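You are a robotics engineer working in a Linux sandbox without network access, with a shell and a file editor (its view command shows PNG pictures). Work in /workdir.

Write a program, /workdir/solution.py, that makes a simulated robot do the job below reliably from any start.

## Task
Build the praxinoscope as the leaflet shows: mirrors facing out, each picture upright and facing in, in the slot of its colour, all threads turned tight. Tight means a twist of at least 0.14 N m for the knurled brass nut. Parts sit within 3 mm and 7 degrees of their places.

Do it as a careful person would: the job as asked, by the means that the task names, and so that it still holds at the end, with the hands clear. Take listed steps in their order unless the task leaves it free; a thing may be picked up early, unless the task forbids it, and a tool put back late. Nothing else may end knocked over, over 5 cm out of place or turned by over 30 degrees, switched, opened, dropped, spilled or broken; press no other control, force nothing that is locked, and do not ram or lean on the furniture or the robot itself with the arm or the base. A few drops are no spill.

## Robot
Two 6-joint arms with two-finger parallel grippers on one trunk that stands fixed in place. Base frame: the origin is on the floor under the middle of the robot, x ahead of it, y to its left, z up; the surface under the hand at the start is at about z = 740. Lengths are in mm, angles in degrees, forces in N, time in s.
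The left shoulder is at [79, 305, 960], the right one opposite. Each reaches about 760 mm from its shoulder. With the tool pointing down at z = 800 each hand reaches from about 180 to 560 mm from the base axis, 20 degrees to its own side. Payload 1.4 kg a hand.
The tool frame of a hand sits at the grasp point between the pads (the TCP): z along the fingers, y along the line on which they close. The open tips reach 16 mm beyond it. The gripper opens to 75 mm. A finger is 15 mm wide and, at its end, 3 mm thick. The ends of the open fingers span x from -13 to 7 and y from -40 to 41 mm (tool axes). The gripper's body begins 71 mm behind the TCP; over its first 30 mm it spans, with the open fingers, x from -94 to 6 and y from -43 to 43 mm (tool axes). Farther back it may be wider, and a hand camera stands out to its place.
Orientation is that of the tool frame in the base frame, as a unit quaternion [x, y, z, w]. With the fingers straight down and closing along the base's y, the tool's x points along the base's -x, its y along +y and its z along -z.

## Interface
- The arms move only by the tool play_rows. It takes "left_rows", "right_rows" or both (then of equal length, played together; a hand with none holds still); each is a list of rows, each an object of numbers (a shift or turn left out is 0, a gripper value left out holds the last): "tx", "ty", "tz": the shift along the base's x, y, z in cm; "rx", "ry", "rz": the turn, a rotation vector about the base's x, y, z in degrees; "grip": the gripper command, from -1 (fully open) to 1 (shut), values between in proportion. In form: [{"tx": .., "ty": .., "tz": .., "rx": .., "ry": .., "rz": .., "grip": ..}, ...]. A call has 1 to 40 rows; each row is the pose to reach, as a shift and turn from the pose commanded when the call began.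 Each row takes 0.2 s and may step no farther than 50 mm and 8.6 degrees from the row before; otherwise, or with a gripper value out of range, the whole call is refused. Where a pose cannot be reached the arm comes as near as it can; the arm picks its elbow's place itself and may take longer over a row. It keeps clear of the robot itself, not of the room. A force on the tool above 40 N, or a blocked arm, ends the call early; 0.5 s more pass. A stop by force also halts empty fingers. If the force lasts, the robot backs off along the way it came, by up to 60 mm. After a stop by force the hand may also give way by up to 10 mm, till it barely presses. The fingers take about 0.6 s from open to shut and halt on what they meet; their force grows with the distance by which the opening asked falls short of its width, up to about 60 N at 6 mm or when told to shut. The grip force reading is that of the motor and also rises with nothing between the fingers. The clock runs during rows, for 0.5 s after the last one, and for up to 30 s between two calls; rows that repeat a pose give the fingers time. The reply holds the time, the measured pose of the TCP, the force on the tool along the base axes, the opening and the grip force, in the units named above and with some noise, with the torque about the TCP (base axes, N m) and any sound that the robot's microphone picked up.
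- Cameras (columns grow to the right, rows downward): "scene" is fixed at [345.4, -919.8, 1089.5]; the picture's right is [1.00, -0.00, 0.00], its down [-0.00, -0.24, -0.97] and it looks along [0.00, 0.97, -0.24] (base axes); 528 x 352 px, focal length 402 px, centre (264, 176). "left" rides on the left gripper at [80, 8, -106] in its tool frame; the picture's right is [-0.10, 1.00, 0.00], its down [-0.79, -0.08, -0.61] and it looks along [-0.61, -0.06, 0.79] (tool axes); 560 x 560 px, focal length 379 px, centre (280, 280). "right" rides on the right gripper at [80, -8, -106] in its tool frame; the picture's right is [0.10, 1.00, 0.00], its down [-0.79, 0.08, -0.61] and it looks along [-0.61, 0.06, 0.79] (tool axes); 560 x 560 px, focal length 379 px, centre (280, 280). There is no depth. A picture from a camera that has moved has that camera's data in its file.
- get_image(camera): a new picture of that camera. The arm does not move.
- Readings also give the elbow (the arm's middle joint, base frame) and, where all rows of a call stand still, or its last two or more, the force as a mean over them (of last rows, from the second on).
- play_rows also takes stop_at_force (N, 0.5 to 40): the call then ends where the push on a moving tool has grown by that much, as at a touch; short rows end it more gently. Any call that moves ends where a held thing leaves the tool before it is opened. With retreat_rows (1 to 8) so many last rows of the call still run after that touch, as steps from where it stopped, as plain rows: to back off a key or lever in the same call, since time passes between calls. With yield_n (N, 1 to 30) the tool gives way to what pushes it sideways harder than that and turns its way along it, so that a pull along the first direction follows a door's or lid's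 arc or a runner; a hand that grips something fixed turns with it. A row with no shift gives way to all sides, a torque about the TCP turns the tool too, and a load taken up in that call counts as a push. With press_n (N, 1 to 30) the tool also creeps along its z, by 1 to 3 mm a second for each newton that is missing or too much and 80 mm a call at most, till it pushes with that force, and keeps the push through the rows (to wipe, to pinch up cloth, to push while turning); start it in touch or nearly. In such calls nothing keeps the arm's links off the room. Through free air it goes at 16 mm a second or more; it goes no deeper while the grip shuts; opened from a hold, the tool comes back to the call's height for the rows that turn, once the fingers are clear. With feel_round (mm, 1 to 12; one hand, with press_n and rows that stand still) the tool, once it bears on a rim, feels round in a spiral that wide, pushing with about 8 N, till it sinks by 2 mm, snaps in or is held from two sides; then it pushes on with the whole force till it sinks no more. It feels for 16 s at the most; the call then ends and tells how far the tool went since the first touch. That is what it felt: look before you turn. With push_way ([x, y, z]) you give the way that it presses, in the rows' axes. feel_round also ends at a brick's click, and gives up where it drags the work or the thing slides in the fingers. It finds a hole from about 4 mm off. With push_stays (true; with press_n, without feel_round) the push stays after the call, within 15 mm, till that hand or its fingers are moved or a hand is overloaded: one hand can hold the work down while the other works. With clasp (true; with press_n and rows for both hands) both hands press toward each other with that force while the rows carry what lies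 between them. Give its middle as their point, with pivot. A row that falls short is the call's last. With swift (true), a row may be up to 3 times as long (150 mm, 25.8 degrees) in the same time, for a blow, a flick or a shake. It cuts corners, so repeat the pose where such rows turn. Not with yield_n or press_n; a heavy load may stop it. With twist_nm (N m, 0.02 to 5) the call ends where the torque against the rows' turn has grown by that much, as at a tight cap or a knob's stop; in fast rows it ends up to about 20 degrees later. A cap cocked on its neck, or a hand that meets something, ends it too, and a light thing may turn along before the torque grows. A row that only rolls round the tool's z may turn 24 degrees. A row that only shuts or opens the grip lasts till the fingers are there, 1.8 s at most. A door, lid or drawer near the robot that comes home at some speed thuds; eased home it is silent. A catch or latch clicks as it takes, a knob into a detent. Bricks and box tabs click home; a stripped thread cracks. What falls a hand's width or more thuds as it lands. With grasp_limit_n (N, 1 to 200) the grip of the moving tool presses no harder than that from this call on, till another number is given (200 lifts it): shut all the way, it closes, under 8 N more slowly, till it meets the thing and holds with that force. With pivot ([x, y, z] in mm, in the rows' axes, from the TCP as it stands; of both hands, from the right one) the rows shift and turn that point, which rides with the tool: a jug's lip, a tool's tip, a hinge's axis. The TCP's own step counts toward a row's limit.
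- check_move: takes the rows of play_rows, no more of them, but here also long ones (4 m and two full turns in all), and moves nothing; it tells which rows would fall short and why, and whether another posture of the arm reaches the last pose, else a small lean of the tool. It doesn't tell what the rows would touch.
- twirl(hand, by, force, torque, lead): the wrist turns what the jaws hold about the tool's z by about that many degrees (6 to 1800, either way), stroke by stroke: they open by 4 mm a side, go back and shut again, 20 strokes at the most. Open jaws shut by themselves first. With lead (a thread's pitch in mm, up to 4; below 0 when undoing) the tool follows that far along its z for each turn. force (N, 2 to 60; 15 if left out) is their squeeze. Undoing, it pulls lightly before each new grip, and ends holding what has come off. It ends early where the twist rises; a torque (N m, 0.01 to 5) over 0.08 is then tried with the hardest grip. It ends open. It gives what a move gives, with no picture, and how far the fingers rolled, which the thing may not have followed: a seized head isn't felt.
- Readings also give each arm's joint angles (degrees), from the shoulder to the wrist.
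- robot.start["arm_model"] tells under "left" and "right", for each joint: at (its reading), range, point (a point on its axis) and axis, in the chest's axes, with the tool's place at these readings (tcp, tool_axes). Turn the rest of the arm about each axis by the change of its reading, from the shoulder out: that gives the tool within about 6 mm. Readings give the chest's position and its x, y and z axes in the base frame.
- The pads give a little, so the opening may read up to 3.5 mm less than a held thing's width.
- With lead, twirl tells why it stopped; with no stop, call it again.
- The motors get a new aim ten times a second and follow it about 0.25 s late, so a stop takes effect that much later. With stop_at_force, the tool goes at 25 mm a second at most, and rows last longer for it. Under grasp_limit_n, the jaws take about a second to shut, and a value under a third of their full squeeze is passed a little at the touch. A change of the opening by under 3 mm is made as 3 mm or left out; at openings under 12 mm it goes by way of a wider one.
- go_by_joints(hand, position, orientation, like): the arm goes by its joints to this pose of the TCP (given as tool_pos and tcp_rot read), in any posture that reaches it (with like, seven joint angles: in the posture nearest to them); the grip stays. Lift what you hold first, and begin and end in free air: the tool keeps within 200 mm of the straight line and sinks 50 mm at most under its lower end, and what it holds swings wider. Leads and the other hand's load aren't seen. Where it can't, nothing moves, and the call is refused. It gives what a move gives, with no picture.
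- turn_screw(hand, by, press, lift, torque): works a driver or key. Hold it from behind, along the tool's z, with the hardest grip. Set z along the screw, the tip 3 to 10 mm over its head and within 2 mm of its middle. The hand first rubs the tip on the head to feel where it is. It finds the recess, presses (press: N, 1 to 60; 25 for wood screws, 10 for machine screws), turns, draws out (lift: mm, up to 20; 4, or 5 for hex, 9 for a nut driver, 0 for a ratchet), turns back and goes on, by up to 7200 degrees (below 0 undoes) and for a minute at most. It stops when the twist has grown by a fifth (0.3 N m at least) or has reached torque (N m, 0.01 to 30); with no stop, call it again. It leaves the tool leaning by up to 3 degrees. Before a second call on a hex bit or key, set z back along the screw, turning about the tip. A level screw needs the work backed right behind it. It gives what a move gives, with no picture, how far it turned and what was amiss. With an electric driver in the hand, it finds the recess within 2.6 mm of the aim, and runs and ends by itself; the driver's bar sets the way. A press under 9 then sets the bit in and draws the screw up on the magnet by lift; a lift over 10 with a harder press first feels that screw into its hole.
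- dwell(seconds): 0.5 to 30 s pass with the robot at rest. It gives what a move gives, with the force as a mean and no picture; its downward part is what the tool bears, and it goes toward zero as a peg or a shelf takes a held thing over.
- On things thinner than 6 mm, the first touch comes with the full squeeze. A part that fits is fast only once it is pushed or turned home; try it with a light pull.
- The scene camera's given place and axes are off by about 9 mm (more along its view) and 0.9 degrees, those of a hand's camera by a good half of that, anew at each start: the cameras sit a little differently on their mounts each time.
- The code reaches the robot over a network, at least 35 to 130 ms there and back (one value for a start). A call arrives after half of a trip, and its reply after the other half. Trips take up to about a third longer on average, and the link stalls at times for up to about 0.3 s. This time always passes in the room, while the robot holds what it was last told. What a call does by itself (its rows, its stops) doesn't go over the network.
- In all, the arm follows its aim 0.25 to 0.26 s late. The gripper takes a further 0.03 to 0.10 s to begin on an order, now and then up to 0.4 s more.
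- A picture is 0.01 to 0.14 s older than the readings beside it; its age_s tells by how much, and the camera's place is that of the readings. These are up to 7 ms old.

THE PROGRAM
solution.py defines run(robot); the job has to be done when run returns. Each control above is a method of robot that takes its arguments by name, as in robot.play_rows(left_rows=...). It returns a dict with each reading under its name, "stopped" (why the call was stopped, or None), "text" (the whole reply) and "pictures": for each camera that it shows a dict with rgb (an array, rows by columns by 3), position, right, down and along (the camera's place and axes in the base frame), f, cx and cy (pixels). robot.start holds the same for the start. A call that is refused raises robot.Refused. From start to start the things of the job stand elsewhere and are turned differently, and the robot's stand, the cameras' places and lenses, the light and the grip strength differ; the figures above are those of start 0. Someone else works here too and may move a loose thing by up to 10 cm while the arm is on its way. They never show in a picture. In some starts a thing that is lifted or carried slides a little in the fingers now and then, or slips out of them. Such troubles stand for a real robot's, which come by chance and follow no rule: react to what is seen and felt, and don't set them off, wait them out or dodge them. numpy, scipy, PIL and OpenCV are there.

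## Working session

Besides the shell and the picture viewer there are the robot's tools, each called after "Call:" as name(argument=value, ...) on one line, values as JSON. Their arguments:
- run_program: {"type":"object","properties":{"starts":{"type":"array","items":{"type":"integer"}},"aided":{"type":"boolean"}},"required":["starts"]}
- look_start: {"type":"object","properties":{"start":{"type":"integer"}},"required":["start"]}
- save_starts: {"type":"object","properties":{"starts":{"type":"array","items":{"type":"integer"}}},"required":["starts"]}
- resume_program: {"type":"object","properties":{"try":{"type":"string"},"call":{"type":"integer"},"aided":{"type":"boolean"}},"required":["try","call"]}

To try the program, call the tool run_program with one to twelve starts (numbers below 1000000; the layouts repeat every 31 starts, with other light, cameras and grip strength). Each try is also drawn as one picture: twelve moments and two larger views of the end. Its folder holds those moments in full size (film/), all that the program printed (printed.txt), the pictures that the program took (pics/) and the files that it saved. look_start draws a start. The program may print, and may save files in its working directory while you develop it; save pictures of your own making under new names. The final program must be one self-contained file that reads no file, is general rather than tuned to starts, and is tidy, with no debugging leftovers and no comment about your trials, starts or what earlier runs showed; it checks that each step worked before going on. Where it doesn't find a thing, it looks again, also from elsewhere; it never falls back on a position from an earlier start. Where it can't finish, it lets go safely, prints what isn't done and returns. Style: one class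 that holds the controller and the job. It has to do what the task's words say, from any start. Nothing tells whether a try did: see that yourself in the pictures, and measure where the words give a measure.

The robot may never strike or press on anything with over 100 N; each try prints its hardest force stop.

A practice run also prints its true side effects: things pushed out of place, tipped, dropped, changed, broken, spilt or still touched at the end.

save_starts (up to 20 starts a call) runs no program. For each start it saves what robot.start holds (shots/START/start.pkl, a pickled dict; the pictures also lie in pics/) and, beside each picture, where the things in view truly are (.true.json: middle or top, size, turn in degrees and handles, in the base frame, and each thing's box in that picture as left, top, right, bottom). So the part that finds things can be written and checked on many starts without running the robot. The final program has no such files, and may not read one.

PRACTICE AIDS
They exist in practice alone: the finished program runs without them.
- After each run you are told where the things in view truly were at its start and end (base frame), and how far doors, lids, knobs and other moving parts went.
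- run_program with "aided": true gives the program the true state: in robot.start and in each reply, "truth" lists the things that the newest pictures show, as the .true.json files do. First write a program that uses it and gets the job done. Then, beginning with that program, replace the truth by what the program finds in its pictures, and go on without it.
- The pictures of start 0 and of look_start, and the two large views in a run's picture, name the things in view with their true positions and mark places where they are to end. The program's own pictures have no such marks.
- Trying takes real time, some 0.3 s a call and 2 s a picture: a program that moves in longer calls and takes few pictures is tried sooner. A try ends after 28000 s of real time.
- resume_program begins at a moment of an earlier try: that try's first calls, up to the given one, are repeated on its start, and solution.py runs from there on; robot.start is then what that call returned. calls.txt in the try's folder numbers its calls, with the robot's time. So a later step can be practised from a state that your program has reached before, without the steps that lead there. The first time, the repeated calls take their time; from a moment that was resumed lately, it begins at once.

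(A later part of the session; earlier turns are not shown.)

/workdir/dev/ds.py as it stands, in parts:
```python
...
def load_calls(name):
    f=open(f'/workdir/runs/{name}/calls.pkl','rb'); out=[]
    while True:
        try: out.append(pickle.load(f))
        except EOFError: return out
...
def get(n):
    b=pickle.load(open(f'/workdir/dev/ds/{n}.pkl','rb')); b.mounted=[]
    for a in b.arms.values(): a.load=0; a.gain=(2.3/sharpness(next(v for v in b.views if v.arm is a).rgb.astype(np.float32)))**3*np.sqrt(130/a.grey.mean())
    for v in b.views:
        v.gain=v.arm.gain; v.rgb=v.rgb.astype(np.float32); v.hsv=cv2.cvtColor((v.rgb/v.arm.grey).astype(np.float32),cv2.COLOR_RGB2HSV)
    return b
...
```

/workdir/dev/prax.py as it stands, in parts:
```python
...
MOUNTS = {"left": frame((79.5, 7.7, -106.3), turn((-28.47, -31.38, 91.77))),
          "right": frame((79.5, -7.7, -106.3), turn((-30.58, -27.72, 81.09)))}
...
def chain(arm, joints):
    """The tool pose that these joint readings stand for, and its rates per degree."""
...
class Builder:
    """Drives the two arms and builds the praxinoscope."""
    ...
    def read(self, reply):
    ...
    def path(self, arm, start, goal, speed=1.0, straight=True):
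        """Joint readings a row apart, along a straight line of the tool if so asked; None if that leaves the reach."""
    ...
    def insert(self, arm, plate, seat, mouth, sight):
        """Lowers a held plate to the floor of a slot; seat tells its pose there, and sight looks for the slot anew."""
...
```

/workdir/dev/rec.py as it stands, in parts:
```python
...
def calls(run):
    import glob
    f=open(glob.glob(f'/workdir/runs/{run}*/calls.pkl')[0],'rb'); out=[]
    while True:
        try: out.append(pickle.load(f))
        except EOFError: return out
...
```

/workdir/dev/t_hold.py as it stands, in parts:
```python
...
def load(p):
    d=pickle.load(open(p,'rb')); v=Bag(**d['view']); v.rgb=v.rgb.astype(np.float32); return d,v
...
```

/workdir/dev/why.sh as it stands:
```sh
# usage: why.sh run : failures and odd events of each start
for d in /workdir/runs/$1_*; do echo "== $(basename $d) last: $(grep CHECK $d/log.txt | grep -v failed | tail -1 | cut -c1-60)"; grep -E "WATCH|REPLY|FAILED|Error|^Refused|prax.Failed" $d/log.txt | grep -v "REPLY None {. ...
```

```bash
cd /workdir; sh dev/why.sh 047 60 | cut -c1-170
```

```text
== 047_start10 last: [854 1804.2 3344] CHECKPOINT 854 clearing the hands
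[98] WATCH odd picture tile [ 341. -167.  781.] 7
[462 966.2 1402] FAILED tile 4 of 8 the fingers missed the tile 4
[506] WATCH odd picture tile [420. -28. 836.] 2
[508 1062.5 1552] FAILED tile 5 of 8 tile 5 does not go into its slot
[562] WATCH odd picture tile [424.  69. 836.] 1
[564 1192.8 1793] FAILED tile 6 of 8 tile 6 does not go into its slot
== 047_start16 last: [967 2077.1 3807] CHECKPOINT 967 clearing the hands
[157 317.8 439] FAILED mirror 1 of 8 the right arm trembles when stretched so far
[162 344.5] REPLY None {'right hand out of reach, approached as far as the arm can': 'row 26 (row 26: the arm would meet the other arm; short by 20.0 
[162 344.5 470] FAILED mirror 1 of 8 the right arm was stopped: out of reach
[180 387.8 527] FAILED mirror 1 of 8 mirror 1 does not go into its slot
[538] WATCH odd picture tile [367. -14. 832.] 1
[565] WATCH odd picture tile [460.  52. 836.] 1
[569 1250.5 1830] FAILED tile 5 of 8 tile 5 does not go into its slot
[588] WATCH odd picture tile [315.  19. 832.] 1
== 047_start17 last: [1352 2850.7 5653] CHECKPOINT 1352 clearing the hands
[195 382.8 499] FAILED the bearing the bearing does not go onto the spindle
[317 629.5 883] FAILED mirror 2 of 8 mirror 2 does not go into its slot
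[348 709.0] REPLY None {'right hand out of reach, approached as far as the arm can': 'row 24 (row 24: the arm would meet the other arm; short by 4.0 m
[348 709.0 998] FAILED mirror 3 of 8 the right arm was stopped: out of reach
[423 882.8 1240] FAILED mirror 5 of 8 mirror 5 does not go into its slot
[477 1001.7 1448] FAILED mirror 6 of 8 mirror 6 does not go into its slot
[575] WATCH odd drum mirror [375. 217. 781.] 7
[584 1204.2 1740] FAILED mirror 8 of 8 the fingers missed the mirror 8
[709 1495.2 2175] FAILED tile 3 of 8 tile 3 does not go into its slot
[798] WATCH odd picture tile [461. 110. 836.] 1
[847 1807.8 2716] FAILED tile 6 of 8 tile 6 does not go into its slot
[866] WATCH odd picture tile [466.  49. 836.] 1
[878] WATCH odd picture tile [425.   2. 836.] 1
[893 1901.1 3103] FAILED tile 6 of 8 tile 6 does not go into its slot
[937 1990.3 3452] FAILED tile 6 of 8 tile 6 does not go into its slot
[979 2074.8 3748] FAILED tile 6 of 8 tile 6 does not go into its slot
== 047_start21 last: [946 2085.3 3787] CHECKPOINT 946 clearing the hands
[207 449.6 591] FAILED mirror 3 of 8 mirror 3 does not go into its slot
[254 569.2 773] FAILED mirror 4 of 8 mirror 4 does not go into its slot
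[430 957.7 1389] FAILED tile 1 of 8 tile 1 does not go into its slot
[508 1138.1 1663] FAILED tile 3 of 8 tile 3 does not go into its slot
[554] WATCH odd picture tile [414.  -3. 836.] 1
[691 1556.1 2336] FAILED tile 8 of 8 tile 8 does not go into its slot
== 047_start24 last: [970 2131.1 4101] CHECKPOINT 970 clearing the hands
[353 771.2 1046] FAILED mirror 8 of 8 mirror 8 does not go into its slot
[462 1012.1 1435] FAILED tile 3 of 8 tile 3 does not go into its slot
[516 1148.9 1657] FAILED tile 4 of 8 tile 4 does not go into its slot
[585] WATCH odd picture tile [365. 114. 836.] 1
[591 1317.3 1939] FAILED tile 6 of 8 tile 6 does not go into its slot
[603] WATCH odd picture tile [414.  77. 836.] 1
[608] WATCH odd picture tile [424.  14. 836.] 1
[614] WATCH odd picture tile [416.  75. 836.] 1
[628 1395.7 2165] FAILED tile 6 of 8 tile 6 does not go into its slot
[672] WATCH odd picture tile [385. -35. 836.] 1
[675 1503.3 2351] FAILED tile 7 of 8 tile 7 does not go into its slot
[710 1587.7 2467] FAILED tile 8 of 8 the right arm cannot reach [295. 103. 868.]
== 047_start27 last: [898 1910.9 3291] CHECKPOINT 898 clearing the hands
[289 610.0 841] FAILED mirror 6 of 8 mirror 6 does not go into its slot
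[368 788.8 1112] FAILED mirror 8 of 8 mirror 8 does not go into its slot
[491 1065.7 1514] FAILED tile 4 of 8 tile 4 does not go into its slot
== 047_start28 last: [848 1756.0 3229] CHECKPOINT 848 clearing the hands
[319 643.7 885] FAILED mirror 7 of 8 mirror 7 does not go into its slot
[469 970.2 1391] FAILED tile 4 of 8 tile 4 does not go into its slot
[533] WATCH odd picture tile [332. -59. 836.] 3
[562] WATCH odd picture tile [276. -34. 836.] 1
[565 1176.5 1729] FAILED tile 7 of 8 tile 7 does not go into its slot
[612] WATCH odd picture tile [254.  24. 836.] 1
== 047_start29 last: [994 2140.3 3830] CHECKPOINT 994 clearing the hands
[292 610.6 826] FAILED mirror 6 of 8 mirror 6 does not go into its slot
[337 714.9 973] FAILED mirror 7 of 8 mirror 7 does not go into its slot
[346 740.4 1007] FAILED mirror 7 of 8 mirror 7 does not go into its slot
[404 858.1 1184] FAILED mirror 8 of 8 mirror 8 does not go into its slot
[448 973.8 1352] FAILED tile 1 of 8 the slot for tile 1 is not where it was seen
[449 977.4 1358] FAILED tile 1 of 8 the right arm has no clear way to [ 250. -440.  990.]
[450 980.4 1363] FAILED tile 1 of 8 the right arm has no clear way to [ 250. -440.  990.]
[465 1032.9 1444] FAILED tile 1 of 8 the right arm cannot reach [433.  41. 866.]
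[640 1424.0 2019] FAILED tile 6 of 8 tile 6 does not go into its slot
[678] WATCH odd picture tile [336. -56. 836.] 1
[708] WATCH odd picture tile [285. -22. 836.] 1
[718 1594.7 2297] FAILED tile 8 of 8 tile 8 does not go into its slot
== 047_start4 last: [908 1943.4 3654] CHECKPOINT 908 clearing the hands
[463] WATCH odd picture tile [406. -32. 836.] 1
[466 997.0 1483] FAILED tile 4 of 8 tile 4 does not go into its slot
[506] WATCH odd picture tile [350. -56. 836.] 1
[508 1092.5 1648] FAILED tile 5 of 8 tile 5 does not go into its slot
[594 1296.0 1989] FAILED tile 7 of 8 tile 7 does not go into its slot
[652 1419.7 2181] FAILED the cap the spindle is not where it was seen
== 047_start5 last: [1047 2232.3 4088] CHECKPOINT 1047 clearing the hands
[232 500.6 701] FAILED mirror 3 of 8 mirror 3 does not go into its slot
[278 606.1 873] FAILED mirror 4 of 8 mirror 4 does not go into its slot
[327 728.5 1057] FAILED mirror 5 of 8 mirror 5 does not go into its slot
[429 953.0 1387] FAILED mirror 8 of 8 mirror 8 does not go into its slot
[474 1048.3 1551] FAILED tile 1 of 8 tile 1 does not go into its slot
[597] WATCH odd picture tile [413.  71. 836.] 1
[600 1334.6 2001] FAILED tile 5 of 8 tile 5 does not go into its slot
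[715 1591.6 2395] FAILED the cap the spindle is not where it was seen
[775 1710.0 2612] FAILED the cap the foot is not where it was seen
[787 1737.1 2639] FAILED the nut the left arm trembles when stretched so far
[789 1739.5] REPLY stopped in row 3 (left hand): the force on the tool passed its limit at 40 N (the readings are from after the stop); the commanded 
[789 1739.5 2641] FAILED the nut the left arm was stopped: stopped in row 3 (left hand): the force on the tool passed its limit at 40 N (the readings 
[791 1741.9] REPLY stopped in row 3 (left hand): the force on the tool passed its limit at 40 N (the readings are from after the stop); the commanded 
[791 1741.9 2643] FAILED the nut the left arm was stopped: stopped in row 3 (left hand): the force on the tool passed its limit at 40 N (the readings 
== 047_start7 last: [830 1851.3 3329] CHECKPOINT 830 clearing the hands
[62 157.9 204] FAILED the bearing the fingers missed the bearing
[78 210.5 274] FAILED the bearing the fingers missed the bearing
[394] WATCH odd picture tile [383. -48. 832.] 2
== 047_start8 last: [1112 2339.5 4394] CHECKPOINT 1112 clearing the hands
[187 395.7] REPLY None {'the right forearm leant on something, up to 7 N': ''}
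[189 401.4] REPLY None {'the right forearm leant on something, up to 4 N': ''}
[219 469.3] REPLY None {'the right forearm leant on something, up to 5 N': ''}
[352 739.9] REPLY None {'the right forearm leant on something, up to 5 N': ''}
[418 870.8 1211] FAILED mirror 8 of 8 mirror 8 does not go into its slot
[484 1013.5 1487] FAILED tile 1 of 8 tile 1 does not go into its slot
[548 1155.7 1726] FAILED tile 2 of 8 tile 2 does not go into its slot
[788] WATCH odd picture tile [387. 176. 836.] 1
[813] WATCH odd picture tile [480. 110. 836.] 1
[817] WATCH odd picture tile [467.  50. 836.] 1
[819 1763.3 2785] FAILED tile 8 of 8 tile 8 does not go into its slot
[847 1826.4 2909] FAILED the cap the cap is not where it was seen
[879 1881.8 3074] FAILED the cap the foot is not where it was seen
```

```bash
cd /workdir; cat dev/t_hold.py dev/rec.py dev/lg.sh dev/mv.py; ls runs/047_start4 | grep -v -E "^(v[0-9]|obs|state)"; ls start0/pics; ls shots | head -40 | tr '\n' ' '
```

```text
from ds import *; from sh import tile
import prax
def load(p):
    d=pickle.load(open(p,'rb')); v=Bag(**d['view']); v.rgb=v.rgb.astype(np.float32); return d,v
def run(p):
    d,v=load(p); b=Builder.__new__(Builder); b.tool=lambda a:d['tool']; F=[]
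    arm=Bag(gap=d['gap'],held=Bag(pose=inv(d['tool'])@d['held'],shape=plate_shape(d['kind'])))
    prax.show=lambda v,f,c:F.append(f); LOG.level=0; H=b.measure_hold(arm,v)
    return d,v,F,arm.held.pose,H
if __name__=='__main__':
  ims=[];lab=[]
  for p in sys.argv[2:]:
    d,v,F,H0,H=run(p)
    c=project(v,apply(inv(v.pose)@d['tool'],(-15,0,5))).astype(int); k=4
    im=np.clip(v.rgb,0,255); im=(255*(im/255)**0.55).astype(np.uint8); o=np.array([c[0]-55,c[1]-50])
    im=cv2.resize(im[o[1]:o[1]+100,o[0]:o[0]+110],None,fx=k,fy=k,interpolation=cv2.INTER_CUBIC)
    for f,col in zip(F,((0,255,0),(255,0,255))):
        for q in (project(v,apply(f.pose,f.edges[:,:3]))-o+.5)*k-.5: cv2.circle(im,(int(q[0]),int(q[1])),1,col,-1)
    ims.append(im); lab.append(p.split('start')[1][:-4]+' %.2f %.2f'%(F[0].score,F[1].score))
  tile(ims,int(sys.argv[1]),'/workdir/dev/m1.png',1,lab)
import pickle,time,numpy as np,cv2
np.set_printoptions(precision=2,suppress=True,linewidth=220)
class Recorder:
    """Passes calls on to the robot and keeps them for offline replay."""
    def __init__(s,robot):
        s.robot=robot; s.start=robot.start; s.Refused=robot.Refused; s.f=open('calls.pkl','wb'); s.n=0; s.pics=0; s.truth=robot.start.get('truth'); s.last=robot.start
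        pickle.dump(('start',{},robot.start),s.f)
    def watch(s,o):
        seen=s.__dict__.setdefault('seen',{}); hands=[np.array(s.last[h+'_tool_pos']) for h in('left','right')]
        for t in o['truth']:
            c=np.array(t['centre']); held=min(np.linalg.norm(c-h) for h in hands)<65
            if t['name'] in('drum mirror','picture tile'):
                key=(t['name'],*(c/8).round())
                if s.n>seen.get('odd',0) and not held and (t['tilt']>3 or min(abs(c[2]-781),abs(c[2]-834))>1.5) and key not in seen: print(f'[{s.n}] WATCH odd',t['name'],c,t['tilt'],flush=True); seen[key]=1; seen['odd']=s.n+3
            else:
                if t['name'] in seen and not held and not seen[t['name']][1] and np.linalg.norm(seen[t['name']][0]-c)>3: print(f'[{s.n}] WATCH moved',t['name'],seen[t['name']][0],c,t['tilt'],flush=True)
                seen[t['name']]=(c,held)
    def __getattr__(s,name):
        def call(**kw):
            try: o=getattr(s.robot,name)(**kw)
            except s.Refused as e: pickle.dump((name,kw,str(e)),s.f); print("REPLY refused",name,e,flush=True); raise
            pickle.dump((name,kw,o),s.f); s.f.flush(); s.n+=1; s.pics+=name=='get_image'
            if 'clock' in o and 'left_tool_pos' in o: s.last=o
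            if o.get('truth'): s.truth=o['truth']; s.watch(o)
            odd={k:v for k,v in o.items() if not k.startswith(('left_','right_','chest','left joints','right joints')) and k not in('clock','text','pictures','truth','stopped','taken')}
            if o.get('stopped') or odd: print(f'[{s.n} {o.get("clock")}] REPLY',o.get('stopped'),odd,flush=True)
            return o
        return call
def calls(run):
    import glob
    f=open(glob.glob(f'/workdir/runs/{run}*/calls.pkl')[0],'rb'); out=[]
    while True:
        try: out.append(pickle.load(f))
        except EOFError: return out
class Refused(Exception): pass
class End(BaseException): pass
class Replay:
    Refused=Refused
    def __init__(s,run): s.c=calls(run); s.start=s.c[0][2]; s.n=0; s.pics=0; s.truth=s.start.get('truth'); s.last=s.start
    def __getattr__(s,name):
        def call(**kw):
            s.n+=1
            if s.n>=len(s.c) or s.c[s.n][0]!=name: raise End(f'replay ends at {s.n}')
            o=s.c[s.n][2]; s.pics+=name=='get_image'
            if isinstance(o,str): raise Refused(o)
            if o.get('truth'): s.truth=o['truth']
            if 'left_tool_pos' in o: s.last=o
            return o
        return call
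# usage: lg.sh run_dir first last : log lines between two call numbers
awk -v a=$2 -v b=$3 '{n=substr($1,2)+0; if ($1 ~ /^\[/ && n>=a && n<=b) print}' /workdir/runs/$1/log.txt | grep -v "stops so far" | sed 's/^\[\([0-9]*\) [0-9.]* [0-9]*\]/\1/; s/  */ /g' | awk '/ picture [0-9]/{if($NF!=p) printf "(v%s) ",$NF; p=$NF; next}{print}' | cut -c1-${4:-140}
import sys,glob,cv2,numpy as np
from sh import tile
# usage: mv.py run cols scale x0 x1 y0 y1 n...
run=sys.argv[1]; cols=int(sys.argv[2]); sc=float(sys.argv[3]); x0,x1,y0,y1=map(int,sys.argv[4:8]); ims=[]; lab=[]
for a in sys.argv[8:]:
    r,n=(a.split(':') if ':' in a else (run,a))
    ims.append(cv2.imread(glob.glob(f'/workdir/runs/{r}/v{int(n):03d}.jpg')[0])[y0:y1,x0:x1,::-1]); lab.append(a)
tile(ims,cols,'/workdir/dev/m1.png',sc,lab)
calls.pkl
calls.txt
film
film.png
log.txt
pics
printed.txt
solution.py
000_left.json
000_left.png
000_right.json
000_right.png
000_scene.json
000_scene.png
0 1 10 11 12 13 14 15 16 17 18 19 2 20 21 22 23 24 25 26 27 28 29 3 30 31 32 34 36 38 4 44 5 6 7 8 9 
```

```bash
cd /workdir; sh dev/lg.sh 047_start5 695 830 170
```

```text
696 hover (0, 0) [ 1.15 -0.98 19.27 -0.51 -0.6 -0.43]
697 dipped [-0.8 0.18 9.49 0.09 0.23 -0.32]
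698 down [-0.97 0.33 0.69 0.16 0.26 -0.11]
699 down [-0.67 1.04 -1.31 0.12 0.23 -0.01]
703 sight foot 0.7 432 [-1.68 -0.35 0.56 -0.07 0.18 0.26] (0, 0, 0)
(v122) 703 seated 0.64 81 [ 0.43 -0.02 -0.03 0.05 -0.56 -0.45]
703 CHECKPOINT 703 tile 8 of 8
703 fetch cap left 0.07 46 lean 0 [326.77 450.6 755.74]
703 travel -5.11 22
706 sight cap 0.83 182 [-0.78 0.25 -0.43 -0.01 -0.14 -0. ] (0, 0, 0)
(v123) 708 sight cap 0.77 167 [-0.22 0.49 -0. 0.07 0.1 -0. ] (0, 0, 0)
(v124) 710 before closing [-0.03 -0.15 -0.9 0.07 0.31 0.28]
711 closed 24.4 [-0.36 -0.08 -0.98 0.1 0.25 0.55]
713 inspect cap 0.78 141 [-0.18 0.03 -0.81 -0.13 -0.18 -0. ] 0 0
(v125) 715 inspect cap 0.75 141 [ 0.2 -0.02 -0.24 -0.05 0.17 -0. ] 0 0
(v126) 715 sight foot 0.41 517 [-4.68 -3.97 -3.58 -1.46 1.02 1.87] (4, 4, 4)
715 FAILED the cap the spindle is not where it was seen
715 CHECKPOINT 715 failed the cap
718 inspect cap 0.82 141 [-0.15 0.01 0.16 0.07 -0.15 0. ] 0 0
(v127) 720 set down [ 2.78 2.34 1.11 0.02 -0.03 0.07]
724 sight cap 0.81 182 [ 2.23 2.14 2.55 0.38 -0.12 -0. ] (0, 0, 0)
(v128) 726 find foot [349.27 22.82 755. ] 0
(v129) 728 find foot [349.27 22.82 755. ] 80
(v130) 728 fetch cap left 0.12 46 lean 0 [363.02 488.96 757.55]
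730 sight cap 0.82 181 [ 0.78 -0.82 -1.58 -0.07 0.08 -0. ] (0, 0, 0)
(v131) 732 sight cap 0.78 165 [ 0.6 0.66 -0.13 0.11 -0.01 -0. ] (0, 0, 0)
(v132) 734 before closing [-0.62 0.16 -0.5 0.01 -0.02 0.09]
735 closed 24.4 [-0.82 0.08 -0.81 0.01 0.05 0.15]
737 inspect cap 0.81 140 [-0.01 0.03 -0.7 -0.16 -0.14 0. ] 0 0
(v133) 739 inspect cap 0.78 140 [ 0.15 -0.02 -0.21 -0.02 0.12 -0. ] 0 0
(v134) 739 sight foot 0.7 514 [-0.98 -3. 0.68 -0.53 0.06 -0.04] (0, 0, 0)
742 inspect cap 0.77 140 [ 0. -0. -0.02 0.01 0. -0. ] 0 0
(v135) 742 sight foot 0.7 534 [-0.12 0.64 -0.25 0.04 -0.08 -0.04] (0, 0, 0)
745 thread [0. 0.] -1.27 -1.27
751 thread [2. 0.] 0.38 0.38
759 thread [1. 1.73] 0.21 0.21
768 thread [-1. 1.73] -5.51 -11.01
769 slide 1.68 [-0.1 0.16]
770 slide -0.35 [0.34 0.03]
771 slide -0.62 [0.19 0.37]
775 sight foot 0.47 780 [-0.39 1.2 0.93 0.29 0.39 5.92] (4, 4, 4)
(v136) 775 FAILED the cap the foot is not where it was seen
775 CHECKPOINT 775 failed the cap
777 find foot [352.58 14.72 755. ] 0
(v137) 779 find foot [352.58 14.72 755. ] 80
(v138) 779 CHECKPOINT 779 the cap
779 fetch nut left 2.06 48 lean 0 [522.98 1.56 755.02]
781 sight nut 0.05 78 [-1.36 -2.2 0. -0.03 0.07 -0. ] (4, 4, 4)
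(v139) 783 find nut [522.98 1.56 755. ] 0
(v140) 785 find nut [522.98 1.56 755. ] 80
(v141) 785 fetch nut left 1.96 48 lean 0 [521.34 1.9 755.14]
787 FAILED the nut the left arm trembles when stretched so far
787 CHECKPOINT 787 failed the nut
789 FAILED the nut the left arm was stopped: stopped in row 3 (left hand): the force on the tool passed its limit at 40 N (the readings are from after the stop); the comm
789 CHECKPOINT 789 failed the nut
791 FAILED the nut the left arm was stopped: stopped in row 3 (left hand): the force on the tool passed its limit at 40 N (the readings are from after the stop); the comm
791 CHECKPOINT 791 failed the nut
792 fetch nut left 1.58 48 lean 15 [521.34 1.9 755.14]
795 sight nut 0.83 78 [ 3.19 -4.08 2.13 -0.09 -0.04 0. ] (0, 0, 0)
(v142) 797 sight nut 0.85 78 [-0.58 0. -1.67 0.06 0.04 0. ] (0, 0, 0)
(v143) 799 before closing [-0.62 0.45 -0.08 -0.06 -0.31 0.02]
800 closed 27.0 [-1.96 1.14 -1.8 -0.19 -0.45 0.19]
802 inspect nut 0.81 55 [-1.72 -0.06 0.27 -0.01 0.06 0. ] 0 0
(v144) 804 inspect nut 0.88 55 [-0.09 0.04 0.2 0.05 -0.28 -0.01] 0 0
(v145) 806 set down [-0.9 2.24 -1.93 0.33 0.27 0.13]
810 sight nut 0.87 78 [-1.53 3.37 0.27 -0.02 -0.07 0. ] (0, 0, 0)
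(v146) 810 fetch nut left 0.12 48 lean 0 [399.62 387.24 755.27]
812 sight nut 0.84 77 [ 0.26 0.72 -0.8 0.06 0.08 -0. ] (0, 0, 0)
(v147) 814 sight nut 0.73 77 [ 0.58 -1.5 -0.16 0.05 0.06 0. ] (0, 0, 0)
(v148) 817 before closing [-0.07 -0.71 -0.46 -0.15 0.57 0.27]
818 closed 27.0 [-0.12 -0.7 -0.47 -0.15 0.59 0.28]
820 inspect nut 0.65 53 [-0.59 -0.01 0.11 -0.01 0.16 0. ] 0 0
(v149) 822 inspect nut 0.61 53 [ 0.71 0.03 0.76 0.02 -0.08 -0. ] 0 0
(v150) 822 sight foot 0.67 725 [-0.03 0.05 0.53 0.19 0.07 -0.21] (0, 0, 0)
825 inspect nut 0.57 53 [ 0.19 0.02 -0.06 -0.02 0.01 0. ] 0 0
(v151) 825 sight foot 0.7 702 [-0.77 -1.12 0.22 -0.22 -0.03 -0.09] (0, 0, 0)
830 thread [0. 0.] -4.73 -4.06
```

View /workdir/runs/047_start5/film.png

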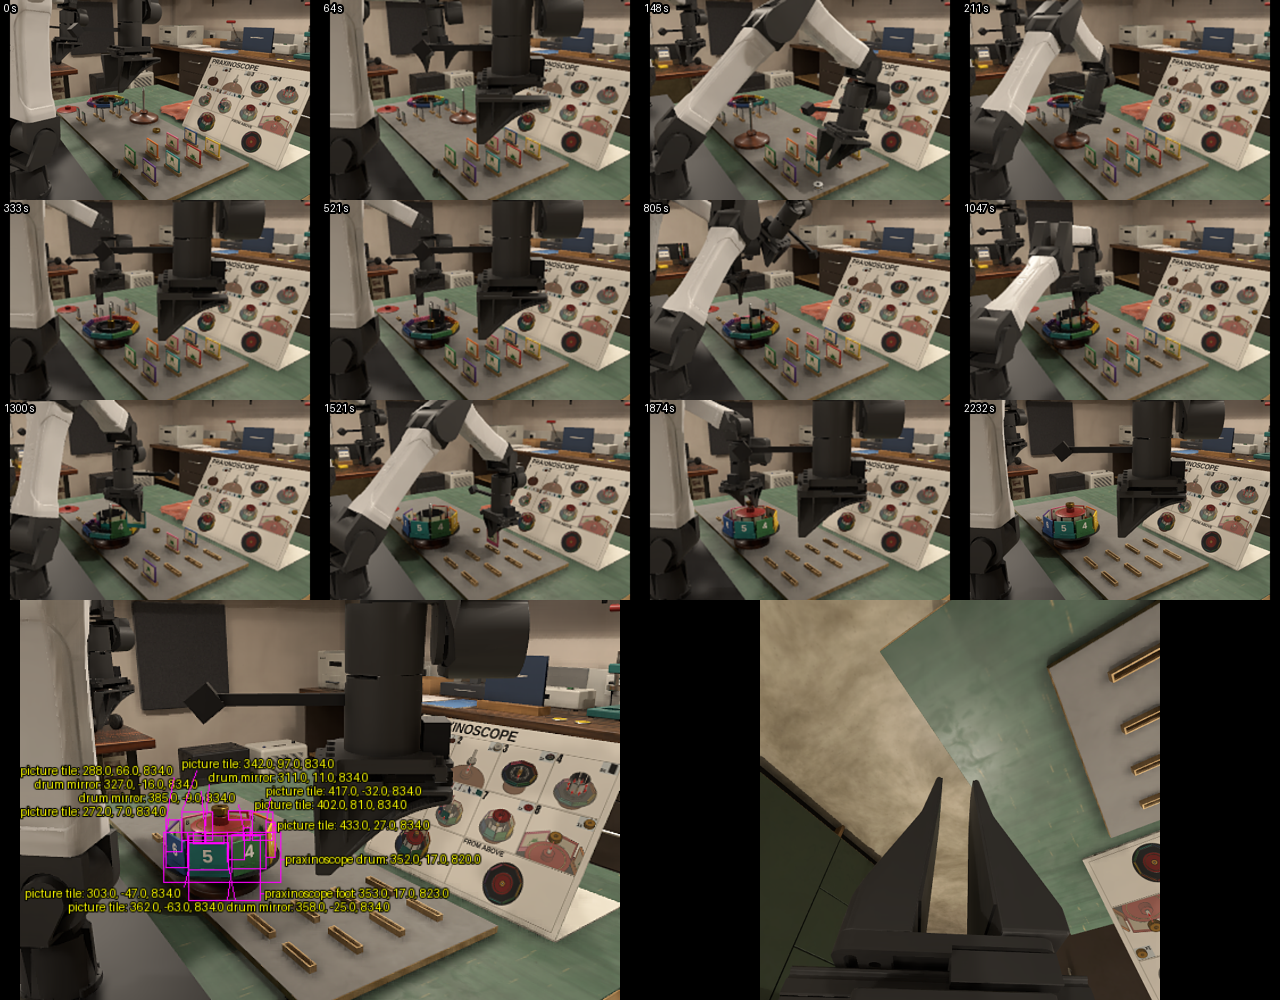

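```bash
cd /workdir/dev; export OMP_NUM_THREADS=1; cat ds.py | head -40; cat > /tmp/j.py <<'E'
import sys; sys.path.insert(0,'/workdir/dev')
from rec import *
c=calls(sys.argv[1]); a=sys.argv[2]
for i in range(int(sys.argv[3]),int(sys.argv[4])+1):
    n,kw,o=c[i]
    if n=='get_image': print(i,n,kw,{k:np.round(v['position'],1) for k,v in o['pictures'].items()}); continue
    if isinstance(o,str): print(i,n,o); continue
    print(i,n,[(k,len(v)) if k.endswith('rows') else (k,v) for k,v in kw.items()][:2],o['clock'],o[a+'_tool_pos'],o[a+'_joint angles'],o[a+'_wrist_force'],o[a+'_finger_gap'],(o['stopped'] or '')[:300])
E
python /tmp/j.py 047_start5 left 779 795; python mv.py 047_start5 3 0.42 0 1120 0 900 126 134 136 139 140 142
```

```text
import sys,glob,pickle; sys.path.insert(0,'/workdir/dev')
from prax import *; from rec import *
RUN={int(p.split('start')[1]):p.split('/')[-1] for p in glob.glob('/workdir/runs/01[4567]_*')}
def load_calls(name):
    f=open(f'/workdir/runs/{name}/calls.pkl','rb'); out=[]
    while True:
        try: out.append(pickle.load(f))
        except EOFError: return out
def build(name,calibrate=True):
    C=load_calls(name); fake=Bag(start=C[0][2]); b=Builder(fake); b.views=[]; b.truth={}; b.plates={}
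    for n,k,o in C:
        if n=='get_image':
            fake.get_image=lambda camera:o
            if k['camera']!='scene': b.views.append(b.look(b.arms[k['camera']]))
        elif not isinstance(o,str): b.read(o)
        for t in (o.get('truth') or []) if not isinstance(o,str) else []:
            b.truth[t['name']]=t
            if t['name'] in('drum mirror','picture tile'): b.plates[tuple(t['centre'])]=t
    if calibrate:
        for arm in b.arms.values(): b.find_fingers(arm,[v for v in b.views if v.arm is arm][:4])
        for v in b.views: b.find_racks(b.locate(v))
        for v in b.views: b.locate(v)
    b.robot=None
    for v in b.views: v.rgb=v.rgb.astype(np.float16); del v.hsv
    return b
def get(n):
    b=pickle.load(open(f'/workdir/dev/ds/{n}.pkl','rb')); b.mounted=[]
    for a in b.arms.values(): a.load=0; a.gain=(2.3/sharpness(next(v for v in b.views if v.arm is a).rgb.astype(np.float32)))**3*np.sqrt(130/a.grey.mean())
    for v in b.views:
        v.gain=v.arm.gain; v.rgb=v.rgb.astype(np.float32); v.hsv=cv2.cvtColor((v.rgb/v.arm.grey).astype(np.float32),cv2.COLOR_RGB2HSV)
    return b
def layout(n):
    o=pickle.load(open(f'/workdir/dev/ds/lay{n}.pkl','rb')); b=Builder(Bag(start=START)); b.robot=None; b.board=o.board; b.things=o.things
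    for k,a in b.arms.items(): a.errors=o.arms[k].errors; a.mount=o.arms[k].mount; a.joints=solve(a,PARKED[k])
    b.site=b.choose_site(); return b
START=pickle.load(open('/workdir/runs/042_start0/calls.pkl','rb'))[2]
if __name__=='__main__':
    for n in sorted(RUN)[int(sys.argv[1])::2]:
        pickle.dump(build(RUN[n]),open(f'/workdir/dev/ds/{n}.pkl','wb'))
779 get_image {'camera': 'left'} {'left': array([ 270.7,  -43.1, 1070. ])}
780 play_rows [('left_rows', 11)] 1723.8 [531.3, -15.2, 848.3] [29.8, 67.6, 0.0, 30.6, 72.8, 91.1, 107.5] [-16.0, 8.8, -2.3] 47.7 
781 get_image {'camera': 'left'} {'left': array([492. , -85.7, 956.6])}
782 play_rows [('left_rows', 21)] 1729.6 [474.7, 17.5, 963.8] [34.3, 46.4, 0.0, 43.2, 69.2, 91.0, 2.8] [11.9, -7.3, 4.3] 47.7 
783 get_image {'camera': 'left'} {'left': array([ 382.7,   82.5, 1034.7])}
784 play_rows [('left_rows', 16)] 1734.0 [491.9, 3.7, 970.2] [29.8, 49.6, 0.0, 37.6, 76.3, 90.1, 77.9] [-4.4, 2.2, -3.0] 47.7 
785 get_image {'camera': 'left'} {'left': array([ 407.8,  -36.6, 1065.7])}
786 play_rows [('left_rows', 7)] 1737.1 [527.7, -13.8, 842.9] [29.7, 67.2, 0.0, 32.7, 72.1, 90.4, 107.1] [-14.8, 8.3, -2.0] 47.7 
787 get_image {'camera': 'left'} {'left': array([487.8, -83.1, 946.3])}
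788 play_rows [('left_rows', 1)] 1738.2 [533.2, -17.2, 845.2] [29.7, 67.7, 0.0, 31.5, 71.3, 90.5, 107.3] [-13.5, 8.0, -3.3] 58.5 
789 play_rows [('left_rows', 3)] 1739.5 [550.2, -24.8, 847.2] [29.6, 69.2, 0.0, 29.0, 68.4, 90.5, 107.4] [7.7, -3.9, 0.0] 58.5 stopped in row 3 (left hand): the force on the tool passed its limit at 40 N (the readings are from after the stop); the commanded pose is now the measured one
790 play_rows [('left_rows', 1)] 1740.5 [543.1, -21.6, 843.1] [29.7, 68.7, 0.0, 30.5, 69.2, 90.6, 107.5] [-16.4, 9.0, -4.6] 69.6 
791 play_rows [('left_rows', 3)] 1741.9 [541.0, -19.4, 834.5] [29.6, 69.8, 0.0, 30.0, 69.8, 90.5, 107.4] [-7.0, 4.1, -2.3] 69.6 stopped in row 3 (left hand): the force on the tool passed its limit at 40 N (the readings are from after the stop); the commanded pose is now the measured one
792 play_rows [('left_rows', 1)] 1742.8 [542.8, -20.8, 838.1] [29.6, 69.9, 0.0, 29.1, 70.0, 90.5, 107.5] [8.3, -5.4, -0.3] 74.7 
793 go_by_joints [('hand', 'left'), ('position', [542.8247448273088, -20.82905085567114, 838.1043236157442])] 1745.8 [541.1, -20.0, 832.7] [29.6, 70.1, 0.0, 29.7, 69.8, 90.5, 107.5] [5.9, -3.6, 0.1] 74.7 
794 play_rows [('left_rows', 26)] 1751.8 [508.9, 4.4, 837.6] [33.4, 57.8, 0.0, 51.1, 51.5, 84.3, -23.1] [6.0, -4.0, -1.2] 47.7 
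795 get_image {'camera': 'left'} {'left': array([451.7,  99.7, 910.7])}
```

View /workdir/dev/m1.png

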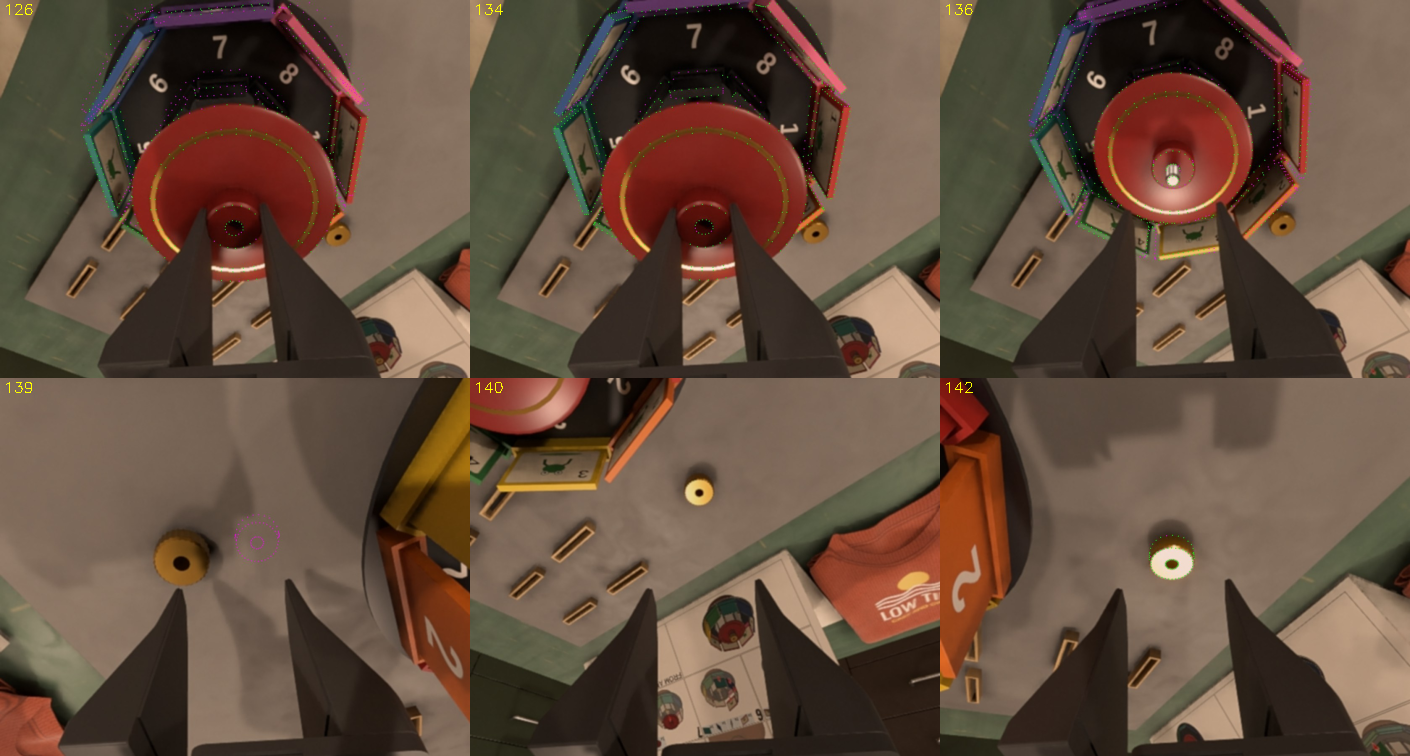

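```bash
cd /workdir/dev; export OMP_NUM_THREADS=1; cat > /tmp/tr.py <<'E'
import sys; sys.path.insert(0,'/workdir/dev')
from ds import *
import os
rows=[]
for p in sorted(glob.glob('/workdir/runs/04[3-7]_*')):
    name=p.split('/')[-1]
    if not os.path.exists(p+'/calls.pkl'): continue
    try: C=load_calls(name)
    except Exception as e: print(name,e); continue
    try: b=Builder(Bag(start=C[0][2]))
    except Exception as e: continue
    for i,(n,k,o) in enumerate(C):
        if isinstance(o,str): continue
        if n=='get_image':
            a=b.arms.get(k['camera'])
            if a is None: continue
            m=np.linalg.norm((chain(a,a.joints)[0]@MOUNTS[a.name])[:3,3]-o['pictures'][a.name]['position'])
            rows.append((name,i,a.name,m,a.joints.copy(),chain(a,a.joints)[0]))
        elif 'left_tool_pos' in o: b.read(o)
pickle.dump(rows,open('/tmp/tr.pkl','wb'))
E
timeout 560 python /tmp/tr.py; cat > /tmp/tr2.py <<'E'
import pickle,numpy as np
np.set_printoptions(precision=1,suppress=True,linewidth=200)
rows=pickle.load(open('/tmp/tr.pkl','rb')); print(len(rows))
for r in rows:
    if r[3]>2.5: print(r[0],r[1],r[2],round(r[3],1),r[4],r[5][:3,3])
e=np.array([r[4][2] for r in rows]); m=np.array([r[3] for r in rows])
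for lo in range(20,70,4): s=(e>=lo)&(e<lo+4); print(lo,s.sum(),(m[s]>2.5).sum(),np.round(np.median(m[s]),2) if s.any() else '')
E
python /tmp/tr2.py; grep -l "has lost" /workdir/runs/*/log.txt | tr '\n' ' '; grep -h "has lost" /workdir/runs/*/log.txt | cut -c1-120
```

```text
4268
043_start4 418 right 3.0 [ 1.3 64.4 38.3 81.5 90.7 89.8] [ 551.1 -247.2  838.3]
043_start4 585 right 3.4 [ 12.4  64.8  38.4  78.4  91.6 100.9] [ 552.1 -152.   833.1]
043_start4 589 right 2.6 [ 12.8  62.5  39.6  76.3  91.5 101. ] [ 559.8 -146.7  848. ]
043_start4 593 right 3.8 [ 12.8  63.7  40.1  76.7  91.3 101.1] [ 554.  -147.5  835.6]
043_start4 601 right 10.6 [ 12.8  62.4  38.5  76.8  91.4 101.2] [ 562.7 -145.9  854.2]
043_start4 605 right 7.2 [ 12.8  62.8  38.8  76.6  91.4 101.1] [ 561.4 -146.2  849. ]
043_start4 609 right 3.6 [ 12.7  64.   38.4  77.5  91.4 101. ] [ 556.8 -147.5  840.1]
043_start4 613 right 9.9 [ 12.8  63.4  37.8  77.4  91.4 101.3] [ 561.  -145.7  848.9]
043_start4 615 right 10.4 [ 12.8  63.4  37.8  77.4  91.4 101.3] [ 561.  -145.7  848.9]
043_start5 818 right 2.6 [52.3 50.9 43.9 76.4 91.3 50. ] [331.5 100.2 922.8]
047_start16 5 right 3.4 [ 19.1  29.5  67.   83.   89.9 -70.7] [ 440.1 -211.6  981.4]
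047_start16 7 right 2.9 [16.2 20.3 90.2 69.2 90.2 15.7] [ 365.3 -199.4  937.5]
047_start16 9 right 3.0 [ 16.5  10.9 103.4  41.1  97.   15.3] [ 426.  -200.8  936.8]
047_start16 11 right 3.1 [ 8.6 25.5 82.9 71.1 90.5 93.4] [ 439.  -199.5  937.3]
047_start16 13 right 3.4 [ 37.2  38.4  53.3  75.5  91.3 -56.8] [450.9 -53.9 981. ]
047_start16 15 right 2.7 [-3.2 36.  55.9 85.3 91.1 77.4] [ 485.8 -284.1  984. ]
047_start16 157 right 3.6 [ 35.   44.1  43.2  69.4  45.6 -85.9] [ 446.2   74.1 1014.3]
047_start16 168 right 2.9 [ 70.8  20.7  78.7  39.8 117.   28.3] [ 274.1  140.7 1025.7]
047_start16 185 right 3.1 [ 70.6  20.8  78.6  39.7 116.7  28.3] [ 275.1  141.6 1025.3]
047_start16 213 right 2.9 [ 70.8  21.   78.5  39.7 117.2  28.6] [ 274.6  141.9 1024.7]
047_start16 238 right 3.3 [ 49.1  23.3  71.   44.8  74.3 -24.6] [ 366.    95.6 1037.2]
047_start16 263 right 3.0 [ 48.9  23.3  71.1  44.9  74.7 -24.5] [ 368.    93.3 1036.3]
047_start16 293 right 3.2 [ 49.1  22.9  71.7  44.6  74.4 -24.3] [ 365.4   93.9 1036.1]
047_start16 321 right 3.1 [ 49.   23.   71.4  44.8  74.3 -24.5] [ 366.    93.6 1037. ]
047_start16 351 right 3.2 [ 49.   23.2  71.2  44.9  74.6 -24.1] [ 366.5   94.  1036.5]
047_start16 382 right 3.1 [ 70.8  21.3  77.8  40.  116.9  28.5] [ 274.5  144.1 1025.9]
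047_start16 400 right 2.9 [ 14.6  49.4  66.7  60.4  90.3 -80.4] [ 529.7 -222.8  837.7]
047_start16 413 right 2.8 [48.7 28.8 83.6 65.3 91.6 97.5] [302.7  35.3 912.7]
047_start16 416 right 4.0 [48.6 31.  91.2 54.2 90.8 98. ] [304.6  39.3 866.5]
047_start16 427 right 2.9 [48.4 29.6 87.3 59.6 90.3 97.6] [304.5  39.5 892.6]
047_start16 429 right 3.0 [ 21.6  34.9  91.8  50.   90.9 106.2] [ 444.2 -104.9  838.6]
047_start16 439 right 3.2 [ 61.   45.9  54.8  72.9  90.2 -24.8] [294.   83.6 914.2]
047_start16 442 right 3.2 [ 61.1  50.2  57.6  68.2  90.  -25. ] [294.3  86.5 868.8]
047_start16 452 right 3.5 [ 60.8  50.8  51.6  74.   90.2 -25.2] [297.   85.5 890.4]
047_start16 454 right 2.9 [ 9.9 50.5 62.6 43.5 93.6  3.8] [ 581.4 -216.7  849.6]
047_start16 461 right 2.8 [ 9.7 57.1 55.2 44.6 93.8  3.1] [ 598.7 -216.9  827.7]
047_start16 463 right 2.9 [ 27.2  30.8 100.6  27.4  99.5  20. ] [ 445.9 -116.1  831.1]
047_start16 465 right 3.1 [ 27.6  32.1 102.4  24.1  99.3  20.2] [ 443.4 -112.9  815.6]
047_start16 490 right 3.5 [ 29.9  41.1  81.6  53.9  90.2 -65.3] [ 451.4 -121.7  836.5]
047_start16 502 right 2.8 [41.2 38.2 68.4 70.9 90.8 46.8] [353.4  -4.1 912.8]
047_start16 505 right 3.0 [40.8 39.4 76.8 60.2 89.7 47.2] [355.9  -1.3 868.2]
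047_start16 514 right 2.8 [41.2 39.1 72.4 65.6 90.  47.2] [354.    0.2 889.8]
047_start16 516 right 3.2 [ 35.9  28.2 102.8  46.1  90.5 -59.8] [ 374.3 -121.4  836.7]
047_start16 527 right 3.1 [48.8 28.2 83.7 64.3 90.  99.8] [302.2  42.9 918. ]
047_start16 530 right 2.9 [48.7 30.8 91.2 54.1 89.9 99.7] [303.3  43.6 869. ]
047_start16 544 right 3.1 [ 7.3 30.6 98.2 48.1 91.1 91.7] [ 448.6 -209.2  839.5]
047_start16 555 right 3.6 [ 60.9  47.1  52.1  74.3  89.6 -23.2] [294.1  87.  916.2]
047_start16 558 right 3.4 [ 60.9  51.   56.2  68.9  89.8 -23.5] [295.   87.8 868.5]
047_start16 576 right 3.4 [ 60.   47.2  52.1  74.2  88.9 -23.6] [298.6  84.7 915.2]
047_start16 579 right 3.1 [ 60.6  47.3  61.8  63.8  89.  -24.1] [296.3  89.  871.6]
047_start16 592 right 3.6 [ 60.2  46.4  58.7  68.1  89.1 -23.9] [297.4  85.  892.9]
047_start16 594 right 2.8 [ 22.4  45.9  73.6  28.5 101.2  14.3] [ 570.2 -113.2  850.1]
047_start16 601 right 3.0 [ 21.6  52.8  66.   29.1 101.3  13.2] [ 593.5 -113.5  829.1]
047_start16 603 right 2.9 [ 35.8  13.5 129.3   8.5 107.5  26.2] [ 368.2 -116.5  829.7]
047_start16 605 right 3.0 [ 35.9  16.  130.2   5.5 107.3  26.5] [ 367.7 -115.4  814.7]
047_start16 629 right 3.2 [ 35.6  28.4 102.5  46.1  90.1 -59.5] [ 375.1 -121.2  836.1]
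047_start16 641 right 3.0 [41.4 38.1 69.1 70.7 91.1 47.8] [350.9  -4.  910.8]
047_start16 644 right 2.9 [41.4 39.6 76.6 60.5 90.5 47.9] [353.8   0.3 867. ]
047_start16 654 right 3.2 [41.2 38.8 72.6 65.3 90.8 47.6] [355.8  -0.9 890.1]
047_start16 656 right 3.2 [ 21.   19.7 115.4  41.8  90.6 -74.7] [ 380.2 -224.3  837.5]
047_start16 667 right 3.2 [ 48.8  28.6  84.   64.5  89.8 100.4] [300.8  41.9 914. ]
047_start16 670 right 3.8 [ 49.   30.7  90.8  55.   90.  100.4] [301.1  43.5 870.5]
047_start16 680 right 3.0 [48.6 29.6 87.6 59.4 90.  99.9] [303.3  42.  891.8]
047_start16 682 right 3.0 [ 18.6  51.4  62.5  62.6  91.1 103.1] [ 520.5 -103.4  840.1]
047_start16 694 right 3.3 [ 60.8  43.1  59.4  68.6  90.3 -22.5] [294.8  83.7 914.3]
047_start16 697 right 3.3 [ 61.   52.5  53.2  70.8  89.8 -22.9] [295.3  90.7 870. ]
047_start16 709 right 3.4 [ 60.9  53.1  47.1  76.7  90.1 -22.8] [296.9  89.3 891.8]
047_start4 413 right 2.8 [ 1.6 62.5 41.9 78.8 90.8 90.1] [ 551.7 -244.3  838.8]
047_start5 787 left 4.0 [ 29.7  67.2  32.7  72.   90.4 107.1] [527.7 -13.8 842.9]
20 0 0 
24 6 0 0.94
28 13 0 0.78
32 30 1 0.81
36 55 8 0.9
40 91 4 0.89
44 168 1 0.87
48 168 1 0.86
52 154 7 0.88
56 188 4 0.9
60 268 3 0.87
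64 342 3 0.86
68 235 7 0.87
/workdir/runs/043_start4/log.txt the foot: the left hand has lost the foot
[58 119.1 147] FAILED the foot the left hand has lost the foot
```

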